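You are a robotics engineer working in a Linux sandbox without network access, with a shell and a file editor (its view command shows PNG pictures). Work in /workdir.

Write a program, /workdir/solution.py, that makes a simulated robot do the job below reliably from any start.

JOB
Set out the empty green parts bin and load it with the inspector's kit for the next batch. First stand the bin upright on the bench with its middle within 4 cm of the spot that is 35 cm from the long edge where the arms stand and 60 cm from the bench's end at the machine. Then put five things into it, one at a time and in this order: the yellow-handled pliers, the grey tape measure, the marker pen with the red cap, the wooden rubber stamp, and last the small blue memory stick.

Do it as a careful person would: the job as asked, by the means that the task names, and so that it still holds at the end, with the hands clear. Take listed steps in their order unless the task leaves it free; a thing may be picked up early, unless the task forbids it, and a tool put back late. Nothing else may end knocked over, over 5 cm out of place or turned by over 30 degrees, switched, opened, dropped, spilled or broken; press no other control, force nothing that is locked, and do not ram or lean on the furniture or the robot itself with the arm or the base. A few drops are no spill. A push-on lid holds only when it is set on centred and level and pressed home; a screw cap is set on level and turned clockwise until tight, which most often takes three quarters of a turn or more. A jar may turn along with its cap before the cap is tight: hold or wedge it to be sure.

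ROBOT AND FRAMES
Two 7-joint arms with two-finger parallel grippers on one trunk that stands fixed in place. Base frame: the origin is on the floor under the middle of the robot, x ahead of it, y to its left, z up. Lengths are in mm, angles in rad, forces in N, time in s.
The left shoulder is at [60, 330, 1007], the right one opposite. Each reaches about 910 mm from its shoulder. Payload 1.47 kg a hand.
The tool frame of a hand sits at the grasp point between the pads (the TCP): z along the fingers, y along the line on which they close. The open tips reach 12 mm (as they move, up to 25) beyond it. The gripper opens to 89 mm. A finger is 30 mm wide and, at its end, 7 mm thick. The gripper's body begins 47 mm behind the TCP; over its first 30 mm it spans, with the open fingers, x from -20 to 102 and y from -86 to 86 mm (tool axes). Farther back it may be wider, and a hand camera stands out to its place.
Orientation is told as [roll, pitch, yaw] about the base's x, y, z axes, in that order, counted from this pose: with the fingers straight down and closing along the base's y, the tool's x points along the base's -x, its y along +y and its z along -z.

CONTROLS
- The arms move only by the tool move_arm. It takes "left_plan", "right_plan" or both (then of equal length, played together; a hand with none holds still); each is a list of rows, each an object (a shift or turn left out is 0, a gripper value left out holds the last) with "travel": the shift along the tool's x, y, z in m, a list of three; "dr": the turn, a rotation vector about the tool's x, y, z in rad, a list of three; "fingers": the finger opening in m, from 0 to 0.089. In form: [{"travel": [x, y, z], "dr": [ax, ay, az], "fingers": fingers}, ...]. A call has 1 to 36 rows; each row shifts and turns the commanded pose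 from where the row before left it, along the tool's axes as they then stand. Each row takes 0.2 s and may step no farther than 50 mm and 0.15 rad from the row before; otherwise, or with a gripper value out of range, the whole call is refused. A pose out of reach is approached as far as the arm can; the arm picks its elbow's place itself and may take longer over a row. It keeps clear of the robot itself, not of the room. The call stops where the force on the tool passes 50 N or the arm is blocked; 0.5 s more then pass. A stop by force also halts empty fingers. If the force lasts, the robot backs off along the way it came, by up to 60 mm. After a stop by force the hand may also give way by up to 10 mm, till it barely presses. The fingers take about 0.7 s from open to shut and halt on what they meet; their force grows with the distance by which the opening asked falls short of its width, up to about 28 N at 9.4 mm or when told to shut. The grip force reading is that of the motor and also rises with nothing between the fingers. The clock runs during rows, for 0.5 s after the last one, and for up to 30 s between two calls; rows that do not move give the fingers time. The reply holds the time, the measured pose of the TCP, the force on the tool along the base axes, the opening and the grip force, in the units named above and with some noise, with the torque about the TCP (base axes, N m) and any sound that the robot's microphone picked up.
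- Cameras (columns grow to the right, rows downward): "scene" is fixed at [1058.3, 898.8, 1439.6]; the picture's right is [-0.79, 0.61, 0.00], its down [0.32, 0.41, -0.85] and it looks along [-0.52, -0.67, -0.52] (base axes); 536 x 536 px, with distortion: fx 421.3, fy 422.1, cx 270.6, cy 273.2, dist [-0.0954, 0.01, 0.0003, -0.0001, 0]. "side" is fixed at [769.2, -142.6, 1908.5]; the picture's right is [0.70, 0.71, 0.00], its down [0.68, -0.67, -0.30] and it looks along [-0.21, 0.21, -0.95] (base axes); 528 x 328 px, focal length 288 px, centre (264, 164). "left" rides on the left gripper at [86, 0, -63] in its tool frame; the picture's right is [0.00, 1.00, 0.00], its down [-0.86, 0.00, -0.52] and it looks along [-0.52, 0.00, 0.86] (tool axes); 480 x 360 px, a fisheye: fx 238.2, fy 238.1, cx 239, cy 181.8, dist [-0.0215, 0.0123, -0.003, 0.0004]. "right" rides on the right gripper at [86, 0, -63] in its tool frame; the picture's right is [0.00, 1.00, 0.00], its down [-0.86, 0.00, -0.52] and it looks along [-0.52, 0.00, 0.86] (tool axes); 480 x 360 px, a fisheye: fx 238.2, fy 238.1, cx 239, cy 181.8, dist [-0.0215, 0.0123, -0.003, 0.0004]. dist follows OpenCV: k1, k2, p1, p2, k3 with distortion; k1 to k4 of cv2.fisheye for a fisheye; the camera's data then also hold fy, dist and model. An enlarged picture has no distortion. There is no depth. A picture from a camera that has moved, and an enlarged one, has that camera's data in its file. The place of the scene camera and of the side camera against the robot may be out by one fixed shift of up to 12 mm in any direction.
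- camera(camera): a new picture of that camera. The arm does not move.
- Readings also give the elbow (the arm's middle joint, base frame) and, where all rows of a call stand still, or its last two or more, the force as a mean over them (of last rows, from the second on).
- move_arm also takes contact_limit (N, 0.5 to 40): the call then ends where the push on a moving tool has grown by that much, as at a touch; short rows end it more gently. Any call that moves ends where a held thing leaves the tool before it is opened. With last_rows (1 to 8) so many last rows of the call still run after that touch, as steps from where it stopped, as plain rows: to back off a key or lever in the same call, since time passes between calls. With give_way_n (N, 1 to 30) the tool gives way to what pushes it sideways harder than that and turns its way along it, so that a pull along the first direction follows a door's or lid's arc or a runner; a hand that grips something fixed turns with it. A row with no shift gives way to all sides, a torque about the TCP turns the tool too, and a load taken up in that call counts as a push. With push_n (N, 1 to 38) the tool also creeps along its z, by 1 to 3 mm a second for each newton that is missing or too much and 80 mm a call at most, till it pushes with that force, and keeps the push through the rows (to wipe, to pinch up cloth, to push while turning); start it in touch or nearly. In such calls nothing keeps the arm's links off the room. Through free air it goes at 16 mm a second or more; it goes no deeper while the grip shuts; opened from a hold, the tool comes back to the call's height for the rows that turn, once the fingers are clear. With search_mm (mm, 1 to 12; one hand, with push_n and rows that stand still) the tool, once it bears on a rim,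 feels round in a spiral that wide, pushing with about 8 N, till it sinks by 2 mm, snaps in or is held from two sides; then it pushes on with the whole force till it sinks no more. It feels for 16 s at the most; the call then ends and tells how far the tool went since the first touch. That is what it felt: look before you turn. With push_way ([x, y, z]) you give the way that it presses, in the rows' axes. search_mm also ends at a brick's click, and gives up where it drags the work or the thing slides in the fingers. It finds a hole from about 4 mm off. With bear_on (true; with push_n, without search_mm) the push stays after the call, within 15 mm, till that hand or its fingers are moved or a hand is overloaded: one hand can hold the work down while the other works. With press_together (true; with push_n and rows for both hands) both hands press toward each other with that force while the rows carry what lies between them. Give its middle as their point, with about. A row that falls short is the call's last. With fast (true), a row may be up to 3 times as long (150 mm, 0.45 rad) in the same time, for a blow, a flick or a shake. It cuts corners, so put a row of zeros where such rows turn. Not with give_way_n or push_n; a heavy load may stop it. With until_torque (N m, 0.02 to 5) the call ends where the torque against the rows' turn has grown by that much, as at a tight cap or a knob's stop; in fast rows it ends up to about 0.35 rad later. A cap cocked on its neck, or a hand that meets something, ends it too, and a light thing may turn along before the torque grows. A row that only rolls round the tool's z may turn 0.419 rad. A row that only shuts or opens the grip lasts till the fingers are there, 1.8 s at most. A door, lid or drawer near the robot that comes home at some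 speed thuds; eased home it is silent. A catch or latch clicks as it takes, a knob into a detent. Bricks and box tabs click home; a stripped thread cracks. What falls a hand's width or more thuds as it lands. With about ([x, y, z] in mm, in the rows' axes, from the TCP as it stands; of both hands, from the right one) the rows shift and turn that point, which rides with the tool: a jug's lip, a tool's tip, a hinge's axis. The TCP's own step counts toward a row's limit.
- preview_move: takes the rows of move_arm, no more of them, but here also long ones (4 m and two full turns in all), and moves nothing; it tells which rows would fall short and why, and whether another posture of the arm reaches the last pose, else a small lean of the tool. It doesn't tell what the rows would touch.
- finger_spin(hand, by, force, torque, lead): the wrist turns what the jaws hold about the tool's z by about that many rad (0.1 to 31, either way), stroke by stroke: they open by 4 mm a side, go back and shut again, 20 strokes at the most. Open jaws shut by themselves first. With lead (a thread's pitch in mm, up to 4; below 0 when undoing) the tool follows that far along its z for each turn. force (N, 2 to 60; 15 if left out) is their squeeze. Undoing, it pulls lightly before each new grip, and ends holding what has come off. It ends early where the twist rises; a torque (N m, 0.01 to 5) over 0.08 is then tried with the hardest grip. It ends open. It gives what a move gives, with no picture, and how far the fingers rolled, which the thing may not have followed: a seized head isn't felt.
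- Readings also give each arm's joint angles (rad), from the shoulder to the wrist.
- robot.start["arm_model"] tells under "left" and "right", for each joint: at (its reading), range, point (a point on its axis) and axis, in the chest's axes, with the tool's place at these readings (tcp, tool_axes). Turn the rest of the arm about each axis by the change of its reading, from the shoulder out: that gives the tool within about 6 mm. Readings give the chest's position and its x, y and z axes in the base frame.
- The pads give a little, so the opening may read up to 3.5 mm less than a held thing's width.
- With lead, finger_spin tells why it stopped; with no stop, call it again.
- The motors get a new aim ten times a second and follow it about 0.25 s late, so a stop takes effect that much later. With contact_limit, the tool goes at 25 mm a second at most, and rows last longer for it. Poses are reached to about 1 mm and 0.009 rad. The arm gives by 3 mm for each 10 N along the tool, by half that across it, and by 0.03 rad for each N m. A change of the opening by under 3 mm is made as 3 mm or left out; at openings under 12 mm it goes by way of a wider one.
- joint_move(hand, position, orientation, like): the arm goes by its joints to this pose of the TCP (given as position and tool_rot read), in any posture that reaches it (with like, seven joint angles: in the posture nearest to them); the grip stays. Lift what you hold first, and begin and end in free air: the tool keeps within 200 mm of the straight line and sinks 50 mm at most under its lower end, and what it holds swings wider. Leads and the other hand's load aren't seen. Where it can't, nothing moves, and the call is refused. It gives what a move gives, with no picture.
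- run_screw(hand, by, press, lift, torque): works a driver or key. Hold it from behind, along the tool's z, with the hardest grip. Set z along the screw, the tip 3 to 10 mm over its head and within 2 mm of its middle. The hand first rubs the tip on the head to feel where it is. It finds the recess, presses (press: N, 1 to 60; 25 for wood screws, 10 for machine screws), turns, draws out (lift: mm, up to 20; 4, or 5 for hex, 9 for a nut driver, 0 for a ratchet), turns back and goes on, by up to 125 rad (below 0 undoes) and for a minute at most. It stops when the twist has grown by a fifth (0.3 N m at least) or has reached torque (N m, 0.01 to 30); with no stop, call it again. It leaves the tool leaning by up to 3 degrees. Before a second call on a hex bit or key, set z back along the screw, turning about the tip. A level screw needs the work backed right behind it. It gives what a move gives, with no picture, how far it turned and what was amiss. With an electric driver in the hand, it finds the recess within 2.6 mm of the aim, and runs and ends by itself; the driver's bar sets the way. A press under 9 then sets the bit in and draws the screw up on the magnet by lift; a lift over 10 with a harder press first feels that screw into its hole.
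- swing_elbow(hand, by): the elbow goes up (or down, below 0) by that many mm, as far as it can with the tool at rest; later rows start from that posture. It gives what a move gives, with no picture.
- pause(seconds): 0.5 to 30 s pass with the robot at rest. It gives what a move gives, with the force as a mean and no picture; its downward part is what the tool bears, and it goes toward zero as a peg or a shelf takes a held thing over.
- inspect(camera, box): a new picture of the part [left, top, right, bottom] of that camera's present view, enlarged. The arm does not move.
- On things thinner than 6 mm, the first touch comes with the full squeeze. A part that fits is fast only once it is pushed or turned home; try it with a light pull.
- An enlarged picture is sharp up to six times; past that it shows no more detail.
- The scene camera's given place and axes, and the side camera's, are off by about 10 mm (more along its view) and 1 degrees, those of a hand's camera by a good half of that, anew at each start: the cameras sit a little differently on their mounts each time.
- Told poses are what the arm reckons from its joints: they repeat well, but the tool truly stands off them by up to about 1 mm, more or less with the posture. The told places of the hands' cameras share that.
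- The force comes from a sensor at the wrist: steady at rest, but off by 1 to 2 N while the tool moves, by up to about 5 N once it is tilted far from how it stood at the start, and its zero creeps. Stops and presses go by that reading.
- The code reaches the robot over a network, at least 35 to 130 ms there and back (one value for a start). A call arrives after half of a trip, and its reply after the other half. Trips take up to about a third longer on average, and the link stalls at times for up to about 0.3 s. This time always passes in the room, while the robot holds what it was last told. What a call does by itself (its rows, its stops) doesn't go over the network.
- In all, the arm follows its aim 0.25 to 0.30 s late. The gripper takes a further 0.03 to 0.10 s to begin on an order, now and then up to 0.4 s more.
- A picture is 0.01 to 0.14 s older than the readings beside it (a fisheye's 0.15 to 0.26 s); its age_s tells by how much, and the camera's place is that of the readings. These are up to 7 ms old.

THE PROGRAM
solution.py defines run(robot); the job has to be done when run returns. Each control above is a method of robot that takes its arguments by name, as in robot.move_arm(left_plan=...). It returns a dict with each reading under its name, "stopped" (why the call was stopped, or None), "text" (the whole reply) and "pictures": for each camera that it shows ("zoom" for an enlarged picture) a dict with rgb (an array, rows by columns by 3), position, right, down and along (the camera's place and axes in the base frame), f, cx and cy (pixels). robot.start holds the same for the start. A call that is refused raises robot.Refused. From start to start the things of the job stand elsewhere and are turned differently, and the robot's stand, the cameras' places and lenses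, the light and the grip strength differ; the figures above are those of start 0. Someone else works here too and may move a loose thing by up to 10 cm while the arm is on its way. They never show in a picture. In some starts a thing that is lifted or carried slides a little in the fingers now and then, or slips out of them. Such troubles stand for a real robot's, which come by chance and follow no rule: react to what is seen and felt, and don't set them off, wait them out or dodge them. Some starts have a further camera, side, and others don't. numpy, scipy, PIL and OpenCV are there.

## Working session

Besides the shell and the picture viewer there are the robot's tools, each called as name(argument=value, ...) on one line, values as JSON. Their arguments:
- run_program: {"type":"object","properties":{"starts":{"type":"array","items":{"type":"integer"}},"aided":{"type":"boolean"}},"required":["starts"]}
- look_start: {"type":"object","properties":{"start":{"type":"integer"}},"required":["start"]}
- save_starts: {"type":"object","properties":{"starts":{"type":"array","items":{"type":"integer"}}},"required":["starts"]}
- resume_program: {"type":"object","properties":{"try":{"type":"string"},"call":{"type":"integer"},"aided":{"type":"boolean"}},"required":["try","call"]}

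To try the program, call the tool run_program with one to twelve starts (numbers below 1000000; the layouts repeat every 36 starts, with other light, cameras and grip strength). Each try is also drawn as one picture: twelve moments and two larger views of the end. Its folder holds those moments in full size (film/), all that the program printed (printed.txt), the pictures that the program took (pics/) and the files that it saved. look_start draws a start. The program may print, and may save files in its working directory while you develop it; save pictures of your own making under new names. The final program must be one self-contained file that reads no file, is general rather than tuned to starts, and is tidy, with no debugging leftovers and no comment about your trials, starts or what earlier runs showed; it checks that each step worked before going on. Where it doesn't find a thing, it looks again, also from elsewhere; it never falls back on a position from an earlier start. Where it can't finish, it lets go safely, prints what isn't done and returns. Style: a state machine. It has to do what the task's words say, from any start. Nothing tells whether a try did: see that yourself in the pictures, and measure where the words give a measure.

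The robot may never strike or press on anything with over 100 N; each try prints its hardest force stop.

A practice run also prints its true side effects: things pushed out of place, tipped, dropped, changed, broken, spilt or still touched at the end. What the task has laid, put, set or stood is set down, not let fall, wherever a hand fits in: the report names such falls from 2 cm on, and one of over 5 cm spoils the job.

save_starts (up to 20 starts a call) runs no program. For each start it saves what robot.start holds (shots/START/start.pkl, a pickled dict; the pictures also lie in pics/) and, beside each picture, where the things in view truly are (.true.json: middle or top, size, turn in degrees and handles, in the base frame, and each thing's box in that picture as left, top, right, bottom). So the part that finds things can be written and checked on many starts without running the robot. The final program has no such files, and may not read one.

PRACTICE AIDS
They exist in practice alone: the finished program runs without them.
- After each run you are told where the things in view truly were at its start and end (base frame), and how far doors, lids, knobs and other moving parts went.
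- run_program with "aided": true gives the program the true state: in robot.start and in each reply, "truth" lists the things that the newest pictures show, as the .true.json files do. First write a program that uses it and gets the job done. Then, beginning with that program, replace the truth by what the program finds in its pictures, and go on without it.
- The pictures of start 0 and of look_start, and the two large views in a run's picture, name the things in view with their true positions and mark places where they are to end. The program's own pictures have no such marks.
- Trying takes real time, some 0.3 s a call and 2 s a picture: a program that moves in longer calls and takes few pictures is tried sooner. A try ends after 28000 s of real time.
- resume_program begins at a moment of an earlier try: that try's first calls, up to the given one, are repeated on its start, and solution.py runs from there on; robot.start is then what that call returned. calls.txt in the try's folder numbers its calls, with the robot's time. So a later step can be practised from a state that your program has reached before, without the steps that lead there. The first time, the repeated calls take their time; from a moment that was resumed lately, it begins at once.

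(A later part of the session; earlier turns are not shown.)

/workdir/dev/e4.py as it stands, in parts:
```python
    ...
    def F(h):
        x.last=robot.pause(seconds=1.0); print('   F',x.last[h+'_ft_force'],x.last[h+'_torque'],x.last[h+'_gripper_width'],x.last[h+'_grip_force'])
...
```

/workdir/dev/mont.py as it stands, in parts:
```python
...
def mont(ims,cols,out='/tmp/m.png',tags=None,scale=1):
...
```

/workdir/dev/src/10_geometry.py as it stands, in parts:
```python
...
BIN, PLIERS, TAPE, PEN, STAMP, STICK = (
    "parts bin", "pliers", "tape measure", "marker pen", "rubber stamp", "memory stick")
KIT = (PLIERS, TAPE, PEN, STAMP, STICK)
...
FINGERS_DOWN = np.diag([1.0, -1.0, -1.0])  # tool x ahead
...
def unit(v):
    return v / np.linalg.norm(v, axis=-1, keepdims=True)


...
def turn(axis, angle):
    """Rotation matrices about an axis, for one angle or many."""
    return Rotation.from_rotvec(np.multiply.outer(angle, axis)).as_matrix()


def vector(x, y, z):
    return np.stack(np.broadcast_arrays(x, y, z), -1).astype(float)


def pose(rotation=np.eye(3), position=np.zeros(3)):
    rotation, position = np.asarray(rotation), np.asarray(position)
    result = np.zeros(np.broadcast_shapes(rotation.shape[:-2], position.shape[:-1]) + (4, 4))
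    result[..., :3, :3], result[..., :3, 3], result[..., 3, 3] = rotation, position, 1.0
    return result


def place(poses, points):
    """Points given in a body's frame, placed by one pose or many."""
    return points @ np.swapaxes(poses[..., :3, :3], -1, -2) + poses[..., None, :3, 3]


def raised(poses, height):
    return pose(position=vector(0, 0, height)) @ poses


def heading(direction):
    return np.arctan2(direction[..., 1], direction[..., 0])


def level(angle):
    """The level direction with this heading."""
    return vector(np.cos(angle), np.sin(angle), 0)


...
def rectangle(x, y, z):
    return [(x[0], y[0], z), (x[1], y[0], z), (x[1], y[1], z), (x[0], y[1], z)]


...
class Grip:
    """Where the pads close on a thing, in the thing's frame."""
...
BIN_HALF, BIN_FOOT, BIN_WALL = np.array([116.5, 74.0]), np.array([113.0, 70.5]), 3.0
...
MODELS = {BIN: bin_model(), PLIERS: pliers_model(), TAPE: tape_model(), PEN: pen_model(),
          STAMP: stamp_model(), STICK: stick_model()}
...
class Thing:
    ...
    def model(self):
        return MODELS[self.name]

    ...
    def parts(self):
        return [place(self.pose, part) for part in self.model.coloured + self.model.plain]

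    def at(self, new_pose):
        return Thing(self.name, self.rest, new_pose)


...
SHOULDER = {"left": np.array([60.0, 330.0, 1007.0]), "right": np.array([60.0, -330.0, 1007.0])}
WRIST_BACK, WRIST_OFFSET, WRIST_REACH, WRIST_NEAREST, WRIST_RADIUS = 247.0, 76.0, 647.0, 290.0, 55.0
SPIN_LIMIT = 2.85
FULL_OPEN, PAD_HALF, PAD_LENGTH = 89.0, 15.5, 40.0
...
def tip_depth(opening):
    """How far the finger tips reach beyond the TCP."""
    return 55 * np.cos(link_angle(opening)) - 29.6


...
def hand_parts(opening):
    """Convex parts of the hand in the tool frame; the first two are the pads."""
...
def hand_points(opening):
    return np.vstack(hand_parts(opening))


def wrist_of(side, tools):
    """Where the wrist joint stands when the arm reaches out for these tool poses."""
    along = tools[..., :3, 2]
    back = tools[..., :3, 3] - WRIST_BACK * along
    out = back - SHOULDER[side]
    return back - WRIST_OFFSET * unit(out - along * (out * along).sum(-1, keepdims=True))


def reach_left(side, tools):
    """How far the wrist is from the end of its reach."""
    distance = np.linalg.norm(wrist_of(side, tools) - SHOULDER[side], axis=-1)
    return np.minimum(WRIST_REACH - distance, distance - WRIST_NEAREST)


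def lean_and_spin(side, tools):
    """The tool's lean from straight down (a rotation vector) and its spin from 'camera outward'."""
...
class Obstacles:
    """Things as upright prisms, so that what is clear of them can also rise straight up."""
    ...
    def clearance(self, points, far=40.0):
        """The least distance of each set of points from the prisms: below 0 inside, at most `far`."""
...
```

```bash
cd /workdir/dev/src && cat > 30_planner.py <<'E'
# ---------------------------------------------------------------- planning

BARRED = 100.0  # a cost from here on means that it can't be done
APPROACH_GAP, RELEASE_GAP = 22.0, 6.0  # opening beyond a thing's width
HOVER = 100.0
SPOT_LEEWAY = 22.0  # how much of the spot's tolerance is spent on bringing the bin into reach
# Where each thing's middle belongs in the bin (x from front to back, y across), so that all fit.
SEATS = {PLIERS: (0, 38), TAPE: (30, -25), PEN: (-30, 20), STAMP: (-45, -25), STICK: (-60, 0)}


@dataclass
class Carry:
    """One pick and put."""
    thing: Thing
    side: str
    grip: Grip
    hold: np.ndarray  # the thing's pose in the tool frame
    put: np.ndarray  # the tool's pose when the thing is let go
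    cost: float
    final: bool = True  # False for a rest on the way

    @property
    def pick(self):
        return self.thing.pose @ np.linalg.inv(self.hold)


def shortfall(value, least, ample):
    """The cost of a margin: none when ample, barred when under the least."""
    short = np.maximum((ample - value) / (ample - least), 0)
    return np.where(short > 1, BARRED + 10 * short, 4 * short ** 2)


def minimise(cost, bounds, rounds=14, count=110):
    """A seeded search that samples ever closer round its best samples."""
    random = np.random.default_rng(0)
    low, high = np.array(bounds, float).T
    samples = random.uniform(low, high, (4 * count, len(low)))
    values = cost(*samples.T)
    for _ in range(rounds):
        best = np.argsort(values)[:14]
        samples, values = samples[best], values[best]
        spread = 0.6 * samples.std(0) + 0.012 * (high - low)
        fresh = np.clip(samples[random.integers(len(best), size=count)] + random.normal(size=(count, len(low))) * spread, low, high)
        samples, values = np.vstack([samples, fresh]), np.concatenate([values, cost(*fresh.T)])
    return samples[values.argmin()], values.min()


def approach_opening(grip):
    return min(grip.width + APPROACH_GAP, FULL_OPEN)


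def release_opening(grip):
    return grip.width + RELEASE_GAP


def holds(thing, grip, facing, slide, tilt):
    """The thing's pose in the tool frame, for a hand with this facing that leans by `tilt` along it."""
    resting = thing.model.resting(thing.rest, 0, 0, 0, 0)
    top = place(resting, thing.model.points)[:, 2].max()
    facing = facing + heading(thing.rest.rotation @ np.array(grip.axis)) + np.pi / 2
    rotation = turn(Z, facing) @ FINGERS_DOWN @ turn(Y, tilt)
    sine, cosine = np.sin(tilt)[..., None], np.cos(tilt)[..., None]
    tip_height = grip.low + PAD_HALF * np.abs(sine)
    across, back = (a.ravel() for a in np.meshgrid(np.linspace(-1, 1, 17) * PAD_HALF, np.linspace(0, PAD_LENGTH, 21)))
    touching = tip_height + across * sine + back * cosine < top
    lead = ((across * cosine - back * sine) * touching).sum(-1) / touching.sum(-1)
    point = place(resting, np.array([grip.point], float))[0] * (1, 1, 0)
    tip = point + level(facing) * (slide - lead)[..., None] + Z * tip_height
    return np.linalg.inv(pose(rotation, tip - tip_depth(grip.width) * rotation[..., 2])) @ resting


class Planner:
    """Chooses carries for one thing among the others as they now stand."""

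    def __init__(self, world, thing):
        self.world, self.thing, self.bench = world, thing, world.bench
        self.others = world.obstacles(without=thing.name)
        self.own = Obstacles(thing.at(thing.model.resting(thing.rest, 0, 0, 0, 0)).parts)

    def choices(self, sides=tuple(SHOULDER)):
        """Each arm, grip and facing, with the bounds of facing, slide and tilt."""
        for side, grip, facing in product(sides, self.thing.rest.grips, (0, np.pi)):
            swivel = np.pi / 2 if grip.round else 0
            yield side, grip, [(facing - swivel, facing + swivel), (-grip.slide, grip.slide), (-0.7, 1.1)]

    def arms_near(self):
        return [side for side in SHOULDER if np.linalg.norm(self.thing.centre - SHOULDER[side]) < 980]

    def arm_cost(self, side, tools):
        lean, spin = lean_and_spin(side, tools)
        reach = np.minimum(reach_left(side, tools), reach_left(side, raised(tools, HOVER)) + 4)
        wrist = wrist_of(side, tools)
        forearm = wrist[..., None, :] + unit(SHOULDER[side] - wrist)[..., None, :] * np.arange(0, 200, 40)[:, None]
        room = np.minimum(self.others.clearance(forearm, 100.0), wrist[..., 2] - self.bench.top) - WRIST_RADIUS
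        return (shortfall(reach, 0, 12) + shortfall(SPIN_LIMIT - np.abs(spin), 0, 1.3) + shortfall(room, 5, 30)
                + 0.8 * (lean ** 2).sum(-1))

    def bench_cost(self, side, grip, hold, poses):
        """The cost of taking or leaving the thing at these poses on the bench."""
        tools = poses @ np.linalg.inv(hold)
        hand = place(tools, hand_points(approach_opening(grip)))
        body = hand_points(approach_opening(grip))[:, 2] < -35
        return (self.arm_cost(side, tools) + shortfall(self.others.clearance(hand), 2, 14)
                + shortfall(hand[..., body, 2].min(-1) - self.bench.top, 4, 14))

    def grip_cost(self, grip, hold, slide):
        """The cost of a hold as such: off the grip's middle, or with the hand too near the thing."""
        resting = self.thing.model.resting(self.thing.rest, 0, 0, 0, 0)
        hand = place(resting @ np.linalg.inv(hold), hand_points(approach_opening(grip)))
        return shortfall(self.own.clearance(hand), 1, 5) + 1.5 * (slide / max(grip.slide, 1)) ** 2

    def spot_poses(self, hold, dx, dy, askew):
        centre, yaw = self.world.bin_target()
        return self.thing.model.resting(self.thing.rest, centre[0] + dx, centre[1] + dy, yaw + askew, self.bench.top)

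    def seat_poses(self, grip, hold, x, y, askew, pitch, roll, lift):
        """The thing in the bin, lowered until it or the hand is `lift` over the floor."""
        bin_ = self.world.things[BIN]
        facing = heading(self.thing.rest.rotation @ np.swapaxes(hold[..., :3, :3], -1, -2) @ X)
        rotation = turn(Z, bin_.yaw + askew) @ turn(Y, pitch) @ turn(X, roll) @ turn(Z, -facing) @ self.thing.rest.rotation
        poses = pose(rotation, vector(x, y, 0) @ bin_.pose[:3, :3].T + bin_.centre)
        lowest = place(poses, self.thing.model.points)[..., 2].min(-1)
        tips = place(poses @ np.linalg.inv(hold), hand_points(release_opening(grip)))[..., 2].min(-1)
        return raised(poses, self.bench.top + BIN_WALL + lift - np.minimum(lowest, tips)), np.maximum(lowest - tips, 0)

    def goal_bounds(self):
        if self.thing.name == BIN:
            return [(0, 0), (0, 0), (-0.06, 0.06)]
        askew = 0.45 if self.thing.rest.steady else 0.1
        return [(-100, 100), (-55, 55), (-0.9, 0.9), (-askew, askew), (-askew, askew), (0, 0)]

    def goal(self, side, grip, hold, *where):
        """The thing's poses at its goal, and their cost."""
        if self.thing.name == BIN:
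            poses = self.spot_poses(hold, *where)
            return poses, self.bench_cost(side, grip, hold, poses) + 100 * where[2] ** 2
        x, y, _, pitch, roll, lift = where
        poses, gap = self.seat_poses(grip, hold, *where)
        tools = poses @ np.linalg.inv(hold)
        seat = SEATS[self.thing.name]
        in_bin = place(np.linalg.inv(self.world.things[BIN].pose) @ poses, self.thing.model.points)
        inside = (BIN_FOOT - BIN_WALL - np.abs(in_bin[..., :2])).min((-1, -2))
        cost = (self.arm_cost(side, tools)
                + shortfall(self.others.clearance(place(tools, hand_points(release_opening(grip)))), 0, 9)
                + shortfall(self.others.clearance(place(poses, self.thing.model.points)), 0, 6)
                + shortfall(inside, 2, 9) + shortfall(-gap, -14, -3) + 0.2 * lift
                + (pitch ** 2 + roll ** 2) * (6 if self.thing.rest.steady else 100)
                + np.hypot(0.5 * (x - seat[0]), y - seat[1]) / 8)
        return poses, cost

    def best_to_goal(self, sides, with_pick):
        """The cheapest carry to the goal; without the pick, the cheapest hold to arrive with."""
        carries = []
        for side, grip, bounds in self.choices(sides):
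            def cost(facing, slide, tilt, *where):
                hold = holds(self.thing, grip, facing, slide, tilt)
                total = self.goal(side, grip, hold, *where)[1] + self.grip_cost(grip, hold, slide)
                return total + self.bench_cost(side, grip, hold, self.thing.pose) if with_pick else total

            best, value = minimise(cost, bounds + self.goal_bounds())
            hold = holds(self.thing, grip, *best[:3])
            put = self.goal(side, grip, hold, *best[3:])[0] @ np.linalg.inv(hold)
            carries.append(Carry(self.thing, side, grip, hold, put, value))
        return sorted(carries, key=lambda carry: carry.cost)
E
cd /workdir; cat > /tmp/seat.py <<'E'
import sys,time
exec(open('dev/src/10_geometry.py').read()); exec(open('dev/src/30_planner.py').read())
sys.path.insert(0,'dev'); from mont import mont
class B: top=720.
class W:
    bench=B()
    def __init__(s): s.things={}
    def obstacles(s,without): return Obstacles([p for t in s.things.values() if t.name!=without for p in (t.parts[:-1] if t.name==BIN else t.parts)])
def draw(w,c=None):
    im=np.full((330,420,3),255,np.uint8); Bi=np.linalg.inv(w.things[BIN].pose)
    f=lambda P:cv2.convexHull((place(Bi,P)[:,:2]*(1.3,-1.3)+(240,165)).astype(np.int32))
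    for t in w.things.values():
        for p in t.parts: cv2.polylines(im,[f(p)],True,(0,120,0) if t.name==BIN else (0,0,0),1)
    if c:
        for p in hand_parts(release_opening(c.grip))[:7]: cv2.polylines(im,[f(place(c.put,p))],True,(255,0,0),1)
    return im
SEATS.update(eval(sys.argv[1]))
ims=[]
for D in (810,846,856):
    w=W(); m=MODELS[BIN]; w.things[BIN]=Thing(BIN,m.rests[0],m.resting(m.rests[0],60+D*np.cos(.4),-330+D*np.sin(.4),.4,720))
    for n in KIT:
        m=MODELS[n]; t=Thing(n,m.rests[0],m.resting(m.rests[0],600,-330,0,720)); t0=time.time()
        P=Planner(w,t); c=P.best_to_goal(['right'],False)[0]; tp=c.put@c.hold
        L=np.linalg.inv(w.things[BIN].pose)@tp; lean,spin=lean_and_spin('right',c.put); lean=turn(Z,-.4)@lean
        print(D,n[:6],'cost %.1f'%c.cost,'xy',L[:2,3].round(),'yaw %.0f tilt %.0f'%(np.degrees(heading(L[:3,0])),np.degrees(np.arccos(L[2,2]))),'lean',np.degrees(lean[:2]).round(),'spin %.0f'%np.degrees(spin),'w',c.grip.width,
          'reach %.0f hand %.1f load %.1f'%(reach_left('right',c.put),P.others.clearance(place(c.put,hand_points(release_opening(c.grip)))),P.others.clearance(place(tp,m.points))),'%.1fs'%(time.time()-t0))
        w.things[n]=t.at(m.resting(t.rest,tp[0,3],tp[1,3],t.at(tp).yaw,723)); ims.append(draw(w,c))
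mont(ims,5,scale=0.8)
E
python3 /tmp/seat.py {}
```

```text
810 pliers cost 2.6 xy [-1. 31.] yaw -178 tilt 28 lean [ 17. -15.] spin -9 w 25 reach 16 hand 8.8 load 9.5 0.6s
810 tape m cost 4.0 xy [-17. -23.] yaw 137 tilt 3 lean [-19. -22.] spin -42 w 33 reach 15 hand 6.1 load 5.0 0.9s
810 marker cost 117.1 xy [ 4. 31.] yaw -179 tilt 21 lean [  3. -26.] spin -3 w 17 reach 8 hand -2.6 load 5.5 0.7s
810 rubber cost 5.6 xy [-76. -17.] yaw -100 tilt 7 lean [ -8. -15.] spin -6 w 32 reach 50 hand 3.2 load 5.0 0.5s
810 memory cost 122.0 xy [ 30. -15.] yaw 97 tilt 27 lean [ 25. -41.] spin -2 w 58 reach 10 hand -3.4 load 4.4 1.4s
846 pliers cost 5.2 xy [-6.  9.] yaw -160 tilt 26 lean [  4. -29.] spin 26 w 25 reach 34 hand 8.1 load 8.8 0.6s
846 tape m cost 114.7 xy [ 18. -33.] yaw -172 tilt 1 lean [  8. -49.] spin 10 w 33 reach 11 hand -2.4 load 5.6 1.0s
846 marker cost 3.7 xy [-26.  17.] yaw -5 tilt 27 lean [ 14. -31.] spin -4 w 17 reach 20 hand 3.5 load 5.3 0.6s
846 rubber cost 119.3 xy [-66. -41.] yaw -170 tilt 4 lean [ 13. -26.] spin 37 w 32 reach 43 hand -3.0 load 2.5 0.5s
846 memory cost 117.9 xy [-66.  47.] yaw 178 tilt 6 lean [ -5. -29.] spin -4 w 18 reach 44 hand -1.6 load 8.6 1.4s
856 pliers cost 5.3 xy [-5.  8.] yaw -160 tilt 26 lean [  2. -35.] spin 30 w 25 reach 45 hand 7.8 load 8.5 0.6s
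856 tape m cost 115.2 xy [  6. -36.] yaw -180 tilt 2 lean [ -1. -49.] spin 3 w 33 reach 15 hand -2.2 load 5.6 0.9s
856 marker cost 3.7 xy [-29.  16.] yaw -6 tilt 30 lean [ 14. -35.] spin -4 w 17 reach 24 hand 4.3 load 7.7 0.6s
856 rubber cost 116.8 xy [-76. -25.] yaw 109 tilt 3 lean [-22. -31.] spin -31 w 32 reach 56 hand 7.6 load -2.2 0.6s
856 memory cost 118.3 xy [-68.  47.] yaw -3 tilt 7 lean [ -4. -35.] spin -5 w 18 reach 61 hand -1.8 load 8.1 1.3s
```

View /tmp/m.png

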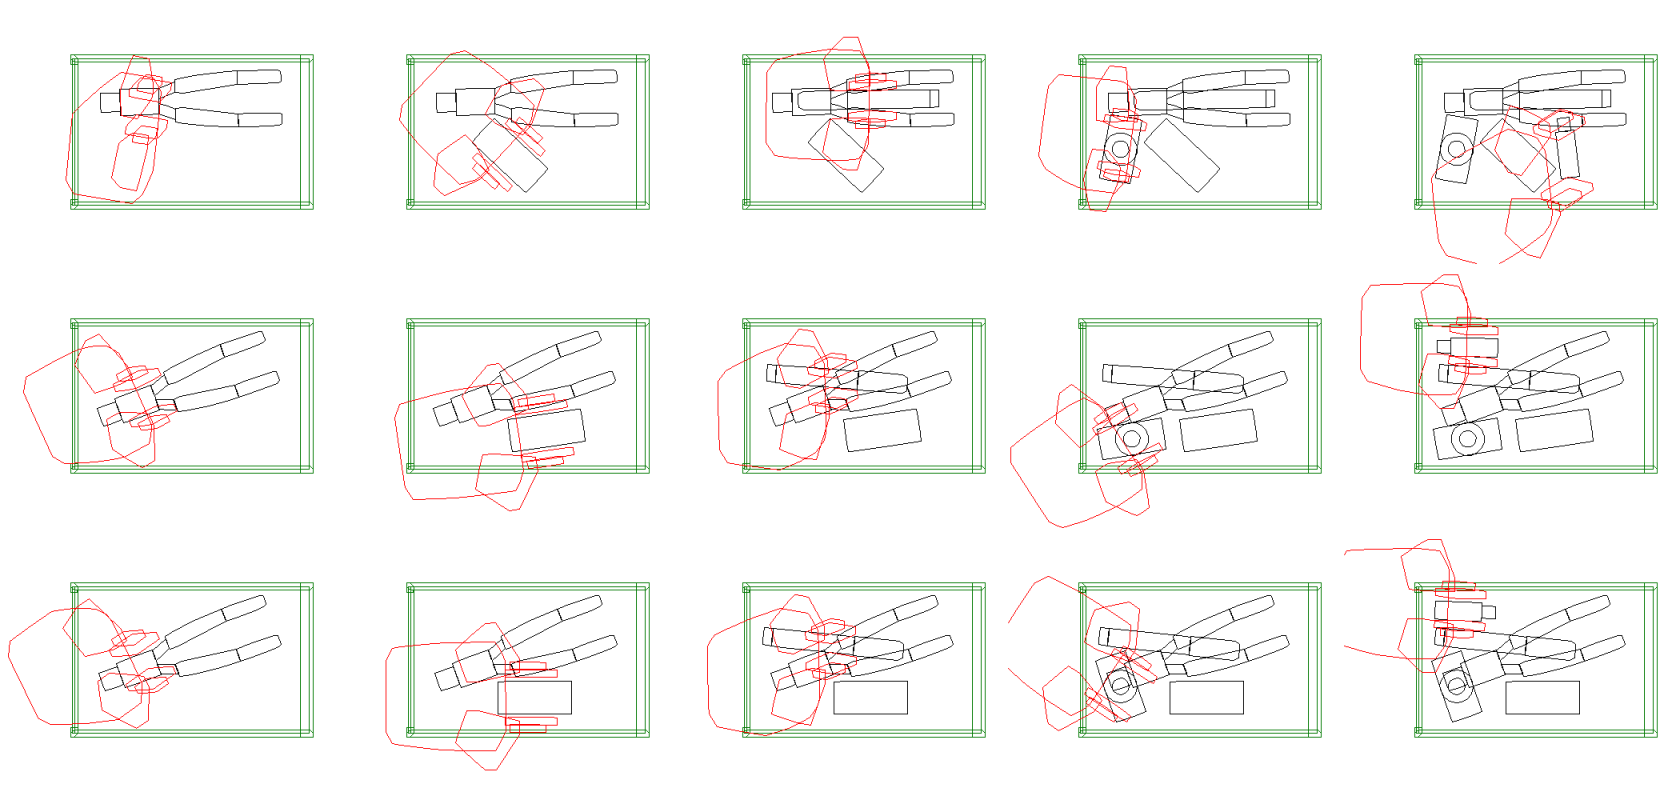

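```bash
cd /workdir; cat > /tmp/feas.py <<'E'
import sys,time,pickle,dataclasses
exec(open('dev/src/10_geometry.py').read()); exec(open('dev/src/30_planner.py').read())
class B: top=720.
class W:
    bench=B()
    def __init__(s): s.things={}
    def obstacles(s,without): return Obstacles([p for t in s.things.values() if t.name!=without for p in (t.parts[:-1] if t.name==BIN else t.parts)])
def world(D):
    w=W(); m=MODELS[BIN]; w.things[BIN]=Thing(BIN,m.rests[0],m.resting(m.rests[0],60+D*np.cos(.4),-330+D*np.sin(.4),.4,720)); return w
G={PLIERS:[Grip((49,0,0),Y,25,2,3)],TAPE:[Grip((0,0,5),Y,33,l,14) for l in (26,36,44)],PEN:[Grip((0,0,0),Y,17,2,40)],STAMP:[Grip((0,0,24),Y,32,l,0,True) for l in (46,54)],STICK:[Grip((-6,0,0),Y,18,1.5,12)]}
ASK={PLIERS:(.3,.45),TAPE:(.1,.08),PEN:(.3,.45),STAMP:(.1,.1),STICK:(.5,.6)}
if __name__=='__main__':
  D=float(sys.argv[1]); w=world(D); rng=np.random.default_rng(1); out={}
  for n in KIT:
    m=MODELS[n]; t=Thing(n,m.rests[0],m.resting(m.rests[0],600,-330,0,720)); P=Planner(w,t); res=[]; t0=time.time()
    for gi,g in enumerate(G[n]):
        fc=np.pi if n==PLIERS else 0
        fc=[f for f in (0,np.pi) if (holds(t,g,np.array(f),np.array(0.),np.array(0.))[0,0]<0)==(n==PLIERS)][0]
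        sw=np.pi/2 if g.round else 0
        lo,hi=np.array([(fc-sw,fc+sw),(-g.slide,g.slide),(0,1.1),(-100,80),(-55,55),(-1.5,1.5),(-ASK[n][0],ASK[n][0]),(-ASK[n][1],ASK[n][1]),(0,16 if n in(PEN,STICK) else 0)]).T
        good=np.zeros((0,9)); t1=time.time()
        while time.time()-t1<50/len(G[n]):
            S=rng.uniform(lo,hi,(600,9))
            if len(good)>3:
                # grow from sparse regions
                key=np.round(good[:,[3,4,5]]/(10,5,.15)); _,inv,cnt=np.unique(key,axis=0,return_inverse=True,return_counts=True); pr=1/cnt[inv.ravel()]**2; 
                S[:500]=np.clip(good[rng.choice(len(good),500,p=pr/pr.sum())]+rng.normal(size=(500,9))*(hi-lo)*0.04,lo,hi)
            h=holds(t,g,*S[:,:3].T); poses,gap=P.seat_poses(g,h,*S[:,3:].T); tools=poses@np.linalg.inv(h)
            inb=place(np.linalg.inv(w.things[BIN].pose)@poses,m.points); ins=(BIN_FOOT-BIN_WALL-np.abs(inb[...,:2])).min((-1,-2))
            k=(reach_left('right',tools)>4)&(reach_left('right',raised(tools,100))>0)&(ins>4)&(gap<8)
            if not k.any(): continue
            S,poses,tools=S[k],poses[k],tools[k]
            c=P.others.clearance(place(tools,hand_points(release_opening(g)))); k=c>4
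            good=np.vstack([good,S[k]]); res+=[(gi,s,p,tl,cc) for s,p,tl,cc in zip(S[k],poses[k],tools[k],c[k])]
    A=np.array([r[1] for r in res]); print(n,len(res),'x',A[:,3].min().round(),A[:,3].max().round(),'y',A[:,4].min().round(),A[:,4].max().round(),flush=True); out[n]=res
  pickle.dump(out,open(f'/tmp/feas{int(D)}.pkl','wb'))
E
export OMP_NUM_THREADS=1 OPENBLAS_NUM_THREADS=1; python3 /tmp/feas.py 850 & python3 /tmp/feas.py 815; wait
python3 - <<'E'
import pickle,numpy as np,cv2,sys
sys.path.insert(0,'/workdir/dev'); from mont import mont
ims=[];tags=[]
for D in (850,815):
  for n,res in pickle.load(open(f'/tmp/feas{D}.pkl','rb')).items():
    im=np.full((220,330,3),255,np.uint8); cv2.rectangle(im,(165-143,110-88),(165+143,110+88),(0,128,0),1)
    for r in sorted(res,key=lambda r:r[4]):
        cv2.circle(im,(int(165+r[1][3]*1.3),int(110-r[1][4]*1.3)),1,(255,0,0) if r[4]<6 else (0,160,0) if r[4]<8 else (0,0,255),-1)
    ims.append(im//5*4);tags.append(f'{D} {n}')
mont(ims,5,tags=tags)
E
```

```text
pliers 62598 x -33.0 22.0 y -39.0 39.0
pliers 64722 x -33.0 22.0 y -39.0 39.0
tape measure 68216 x -76.0 17.0 y -33.0 32.0
tape measure 104430 x -77.0 49.0 y -32.0 31.0
marker pen 53481 x -73.0 49.0 y -45.0 45.0
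marker pen 70776 x -71.0 54.0 y -46.0 46.0
rubber stamp 79039 x -90.0 19.0 y -33.0 36.0
rubber stamp 104770 x -90.0 49.0 y -39.0 41.0
memory stick 65389 x -79.0 48.0 y -47.0 48.0
memory stick 75735 x -83.0 79.0 y -49.0 49.0
```

View /tmp/m.png

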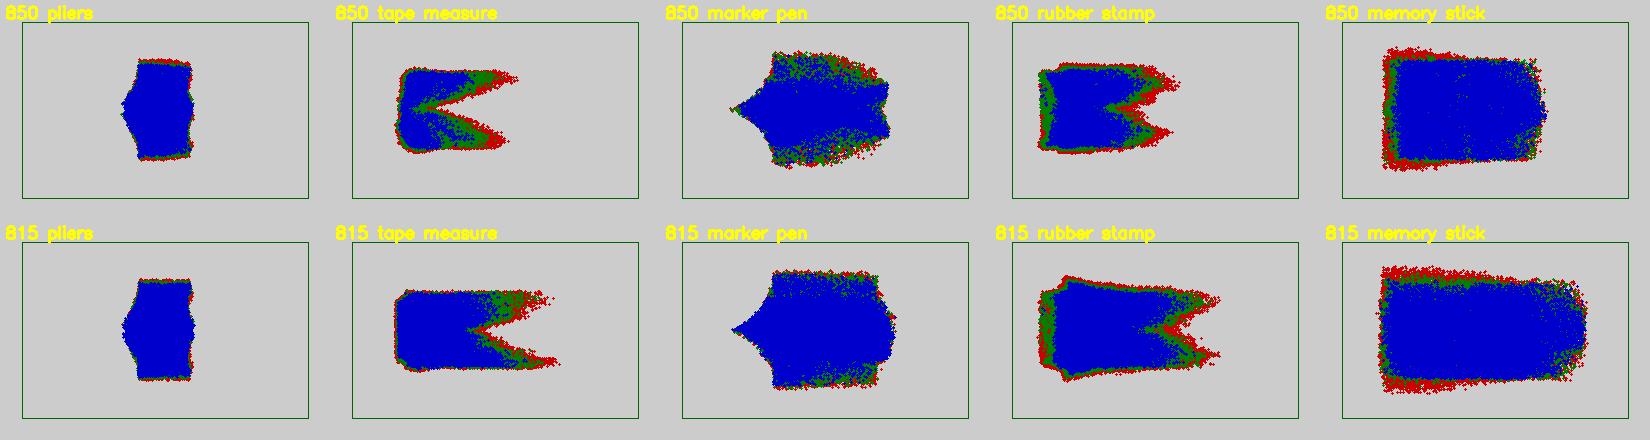

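```bash
cd /workdir; cat > /tmp/comb.py <<'E'
import sys,time,pickle
sys.path.insert(0,'/tmp'); from feas import *
sys.path.insert(0,'dev'); from mont import mont
D=int(sys.argv[1]); F=pickle.load(open(f'/tmp/feas{D}.pkl','rb')); w=world(D); rng=np.random.default_rng(int(sys.argv[2]))
def draw(things,tool,g):
    im=np.full((300,400,3),255,np.uint8); Bi=np.linalg.inv(w.things[BIN].pose)
    f=lambda P:cv2.convexHull((place(Bi,P)[:,:2]*(1.3,-1.3)+(230,150)).astype(np.int32))
    for t in [w.things[BIN]]+things:
        for p in t.parts: cv2.polylines(im,[f(p)],True,(0,120,0) if t.name==BIN else (0,0,0),1)
    for p in hand_parts(release_opening(g))[:7]: cv2.polylines(im,[f(place(tool,p))],True,(255,0,0),1)
    return im
C={}
for n,N in zip(KIT,(60,260,500,400,700)):
    R=[r for r in F[n] if r[4]>5.5]
    if n==PLIERS: R=[r for r in R if r[1][4]>0]
    A=np.array([r[1] for r in R]); key=np.round(A[:,[3,4,5]]/(8,4,.15)); _,inv,cnt=np.unique(key,axis=0,return_inverse=True,return_counts=True); pr=1/cnt[inv.ravel()]**1.3
    R=[R[i] for i in rng.choice(len(R),N,replace=False,p=pr/pr.sum())]; m=MODELS[n]
    th=[Thing(n,m.rests[0],r[2]) for r in R]; th=[t.at(m.resting(t.rest,t.centre[0],t.centre[1],t.yaw,723)) for t in th]
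    hand=np.array([place(r[3],hand_points(release_opening(G[n][r[0]]))) for r in R],np.float32); load=np.array([place(r[2],m.points) for r in R],np.float32)
    C[n]=dict(R=R,th=th,hand=hand,load=load,c=np.array([min(r[4],9) for r in R]))
M={}
for i,a in enumerate(KIT):
    for b in KIT[i+1:]:
        rows=[]
        for t in C[a]['th']:
            O=Obstacles(t.parts); h=O.clearance(C[b]['hand'],12.); l=O.clearance(C[b]['load'],12.)
            if a in(PLIERS,PEN) and b in(PEN,STICK): h=h+7; l=l+9
            rows.append(np.minimum(h,l+1))
        M[a,b]=np.array(rows)
best=[]
for p in range(len(C[PLIERS]['R'])):
    for t in np.where(M[PLIERS,TAPE][p]>2)[0]:
        base=min(C[PLIERS]['c'][p],C[TAPE]['c'][t],M[PLIERS,TAPE][p,t])
        v=[np.minimum.reduce([C[n]['c'],M[PLIERS,n][p],M[TAPE,n][t]]) for n in (PEN,STAMP,STICK)]
        for e in np.argsort(-v[0])[:25]:
            if v[0][e]<2: break
            vs=np.minimum(v[1],M[PEN,STAMP][e]); S=np.where(vs>2)[0]
            if not len(S): continue
            vk=np.minimum(np.minimum(v[2],M[PEN,STICK][e])[None],M[STAMP,STICK][S]); tot=np.minimum(vk.max(1),vs[S]); j=tot.argmax()
            best.append((min(base,v[0][e],tot[j]),p,t,e,S[j],vk[j].argmax()))
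best.sort(reverse=True); ims=[]; seen=[]
for b in best:
    key=np.r_[C[TAPE]['R'][b[2]][1][3:5],C[STAMP]['R'][b[4]][1][3:5]]
    if any(np.abs(key-k).max()<20 for k in seen): continue
    seen.append(key); print('min clearance %.1f'%b[0]); ths=[]
    for n,i in zip(KIT,b[1:]):
        r=C[n]['R'][i]; print('   ',n[:6],G[n][r[0]].low,np.round(r[1],2).tolist()); ths.append(C[n]['th'][i]); ims.append(draw(ths,r[3],G[n][r[0]]))
    if len(seen)==3: break
if ims: mont(ims,5,out=f'/tmp/m{D}.png',scale=0.8)
E
export OMP_NUM_THREADS=1 OPENBLAS_NUM_THREADS=1; python3 /tmp/comb.py 850 0 > /tmp/o1 & python3 /tmp/comb.py 815 0 > /tmp/o2; wait; cat /tmp/o1; echo; cat /tmp/o2
```

```text
min clearance 6.9
    pliers 2 [0.0, -0.41, 0.65, 4.69, 30.59, -0.08, 0.3, 0.45, 0.0]
    tape m 44 [3.14, -3.95, 0.64, -11.3, -21.67, -0.68, -0.01, 0.07, 0.0]
    marker 2 [3.14, -35.24, 0.62, -32.12, 38.25, 0.07, 0.29, 0.45, 16.0]
    rubber 54 [4.27, 0.0, 0.91, -85.43, -28.2, -0.43, 0.06, -0.1, 0.0]
    memory 1.5 [3.14, -7.25, 0.74, -50.02, 35.4, 1.31, 0.5, -0.35, 15.13]
min clearance 5.1
    pliers 2 [0.0, -0.94, 0.73, 20.0, 1.2, 0.55, 0.3, -0.45, 0.0]
    tape m 44 [3.14, -12.5, 0.73, -25.38, 23.2, 0.64, 0.09, -0.07, 0.0]
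    marker 2 [3.14, -31.92, 0.54, -39.13, -31.37, 0.12, 0.3, -0.43, 15.46]
    rubber 54 [1.68, 0.0, 1.08, -88.74, 27.59, 0.15, -0.07, 0.1, 0.0]
    memory 1.5 [3.14, -9.37, 0.81, -63.62, -34.86, -1.18, 0.5, 0.3, 14.45]
min clearance 4.9
    pliers 2 [0.0, -0.73, 0.68, 16.07, 20.25, -0.26, 0.3, 0.45, 0.0]
    tape m 44 [3.14, -12.98, 0.69, -3.95, -26.52, -0.63, -0.01, 0.05, 0.0]
    marker 2 [3.14, 18.34, 0.63, -59.25, 0.02, 1.16, 0.3, -0.28, 15.83]
    rubber 54 [2.1, 0.0, 0.65, -85.25, 29.79, 0.52, 0.05, 0.1, 0.0]
    memory 1.5 [3.14, -10.98, 0.88, -68.42, -27.82, -0.79, 0.46, 0.08, 15.97]

min clearance 7.5
    pliers 2 [0.0, -1.44, 0.62, 12.68, 21.16, -0.23, 0.3, 0.44, 0.0]
    tape m 26 [3.14, 12.38, 0.26, -71.08, -13.2, 0.97, 0.09, -0.07, 0.0]
    marker 2 [3.14, 4.68, 0.44, 48.21, 0.48, -0.65, -0.24, 0.45, 15.47]
    rubber 54 [2.79, 0.0, 0.48, -16.31, -27.41, -1.0, -0.05, 0.09, 0.0]
    memory 1.5 [3.14, -4.25, 0.97, -7.2, 30.96, 0.88, 0.5, -0.17, 11.02]
min clearance 6.9
    pliers 2 [0.0, -1.39, 0.54, 20.4, 10.22, -0.54, 0.3, 0.42, 0.0]
    tape m 36 [3.14, 14.0, 0.22, -73.84, 22.08, -0.97, 0.05, 0.08, 0.0]
    marker 2 [3.14, 4.68, 0.44, 48.21, 0.48, -0.65, -0.24, 0.45, 15.47]
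    rubber 54 [2.79, 0.0, 0.48, -16.31, -27.41, -1.0, -0.05, 0.09, 0.0]
    memory 1.5 [3.14, -4.25, 0.97, -7.2, 30.96, 0.88, 0.5, -0.17, 11.02]
min clearance 6.2
    pliers 2 [0.0, -1.39, 0.54, 20.4, 10.22, -0.54, 0.3, 0.42, 0.0]
    tape m 44 [3.14, -11.97, 0.43, -34.16, -21.19, -0.98, 0.03, 0.08, 0.0]
    marker 2 [3.14, -38.21, 0.88, 32.4, 40.42, 0.23, 0.3, 0.43, 14.68]
    rubber 54 [4.58, 0.0, 1.02, -87.76, -7.72, -0.09, -0.03, 0.04, 0.0]
    memory 1.5 [3.14, -11.86, 0.95, 33.53, -24.95, 0.23, 0.5, -0.58, 15.18]
```

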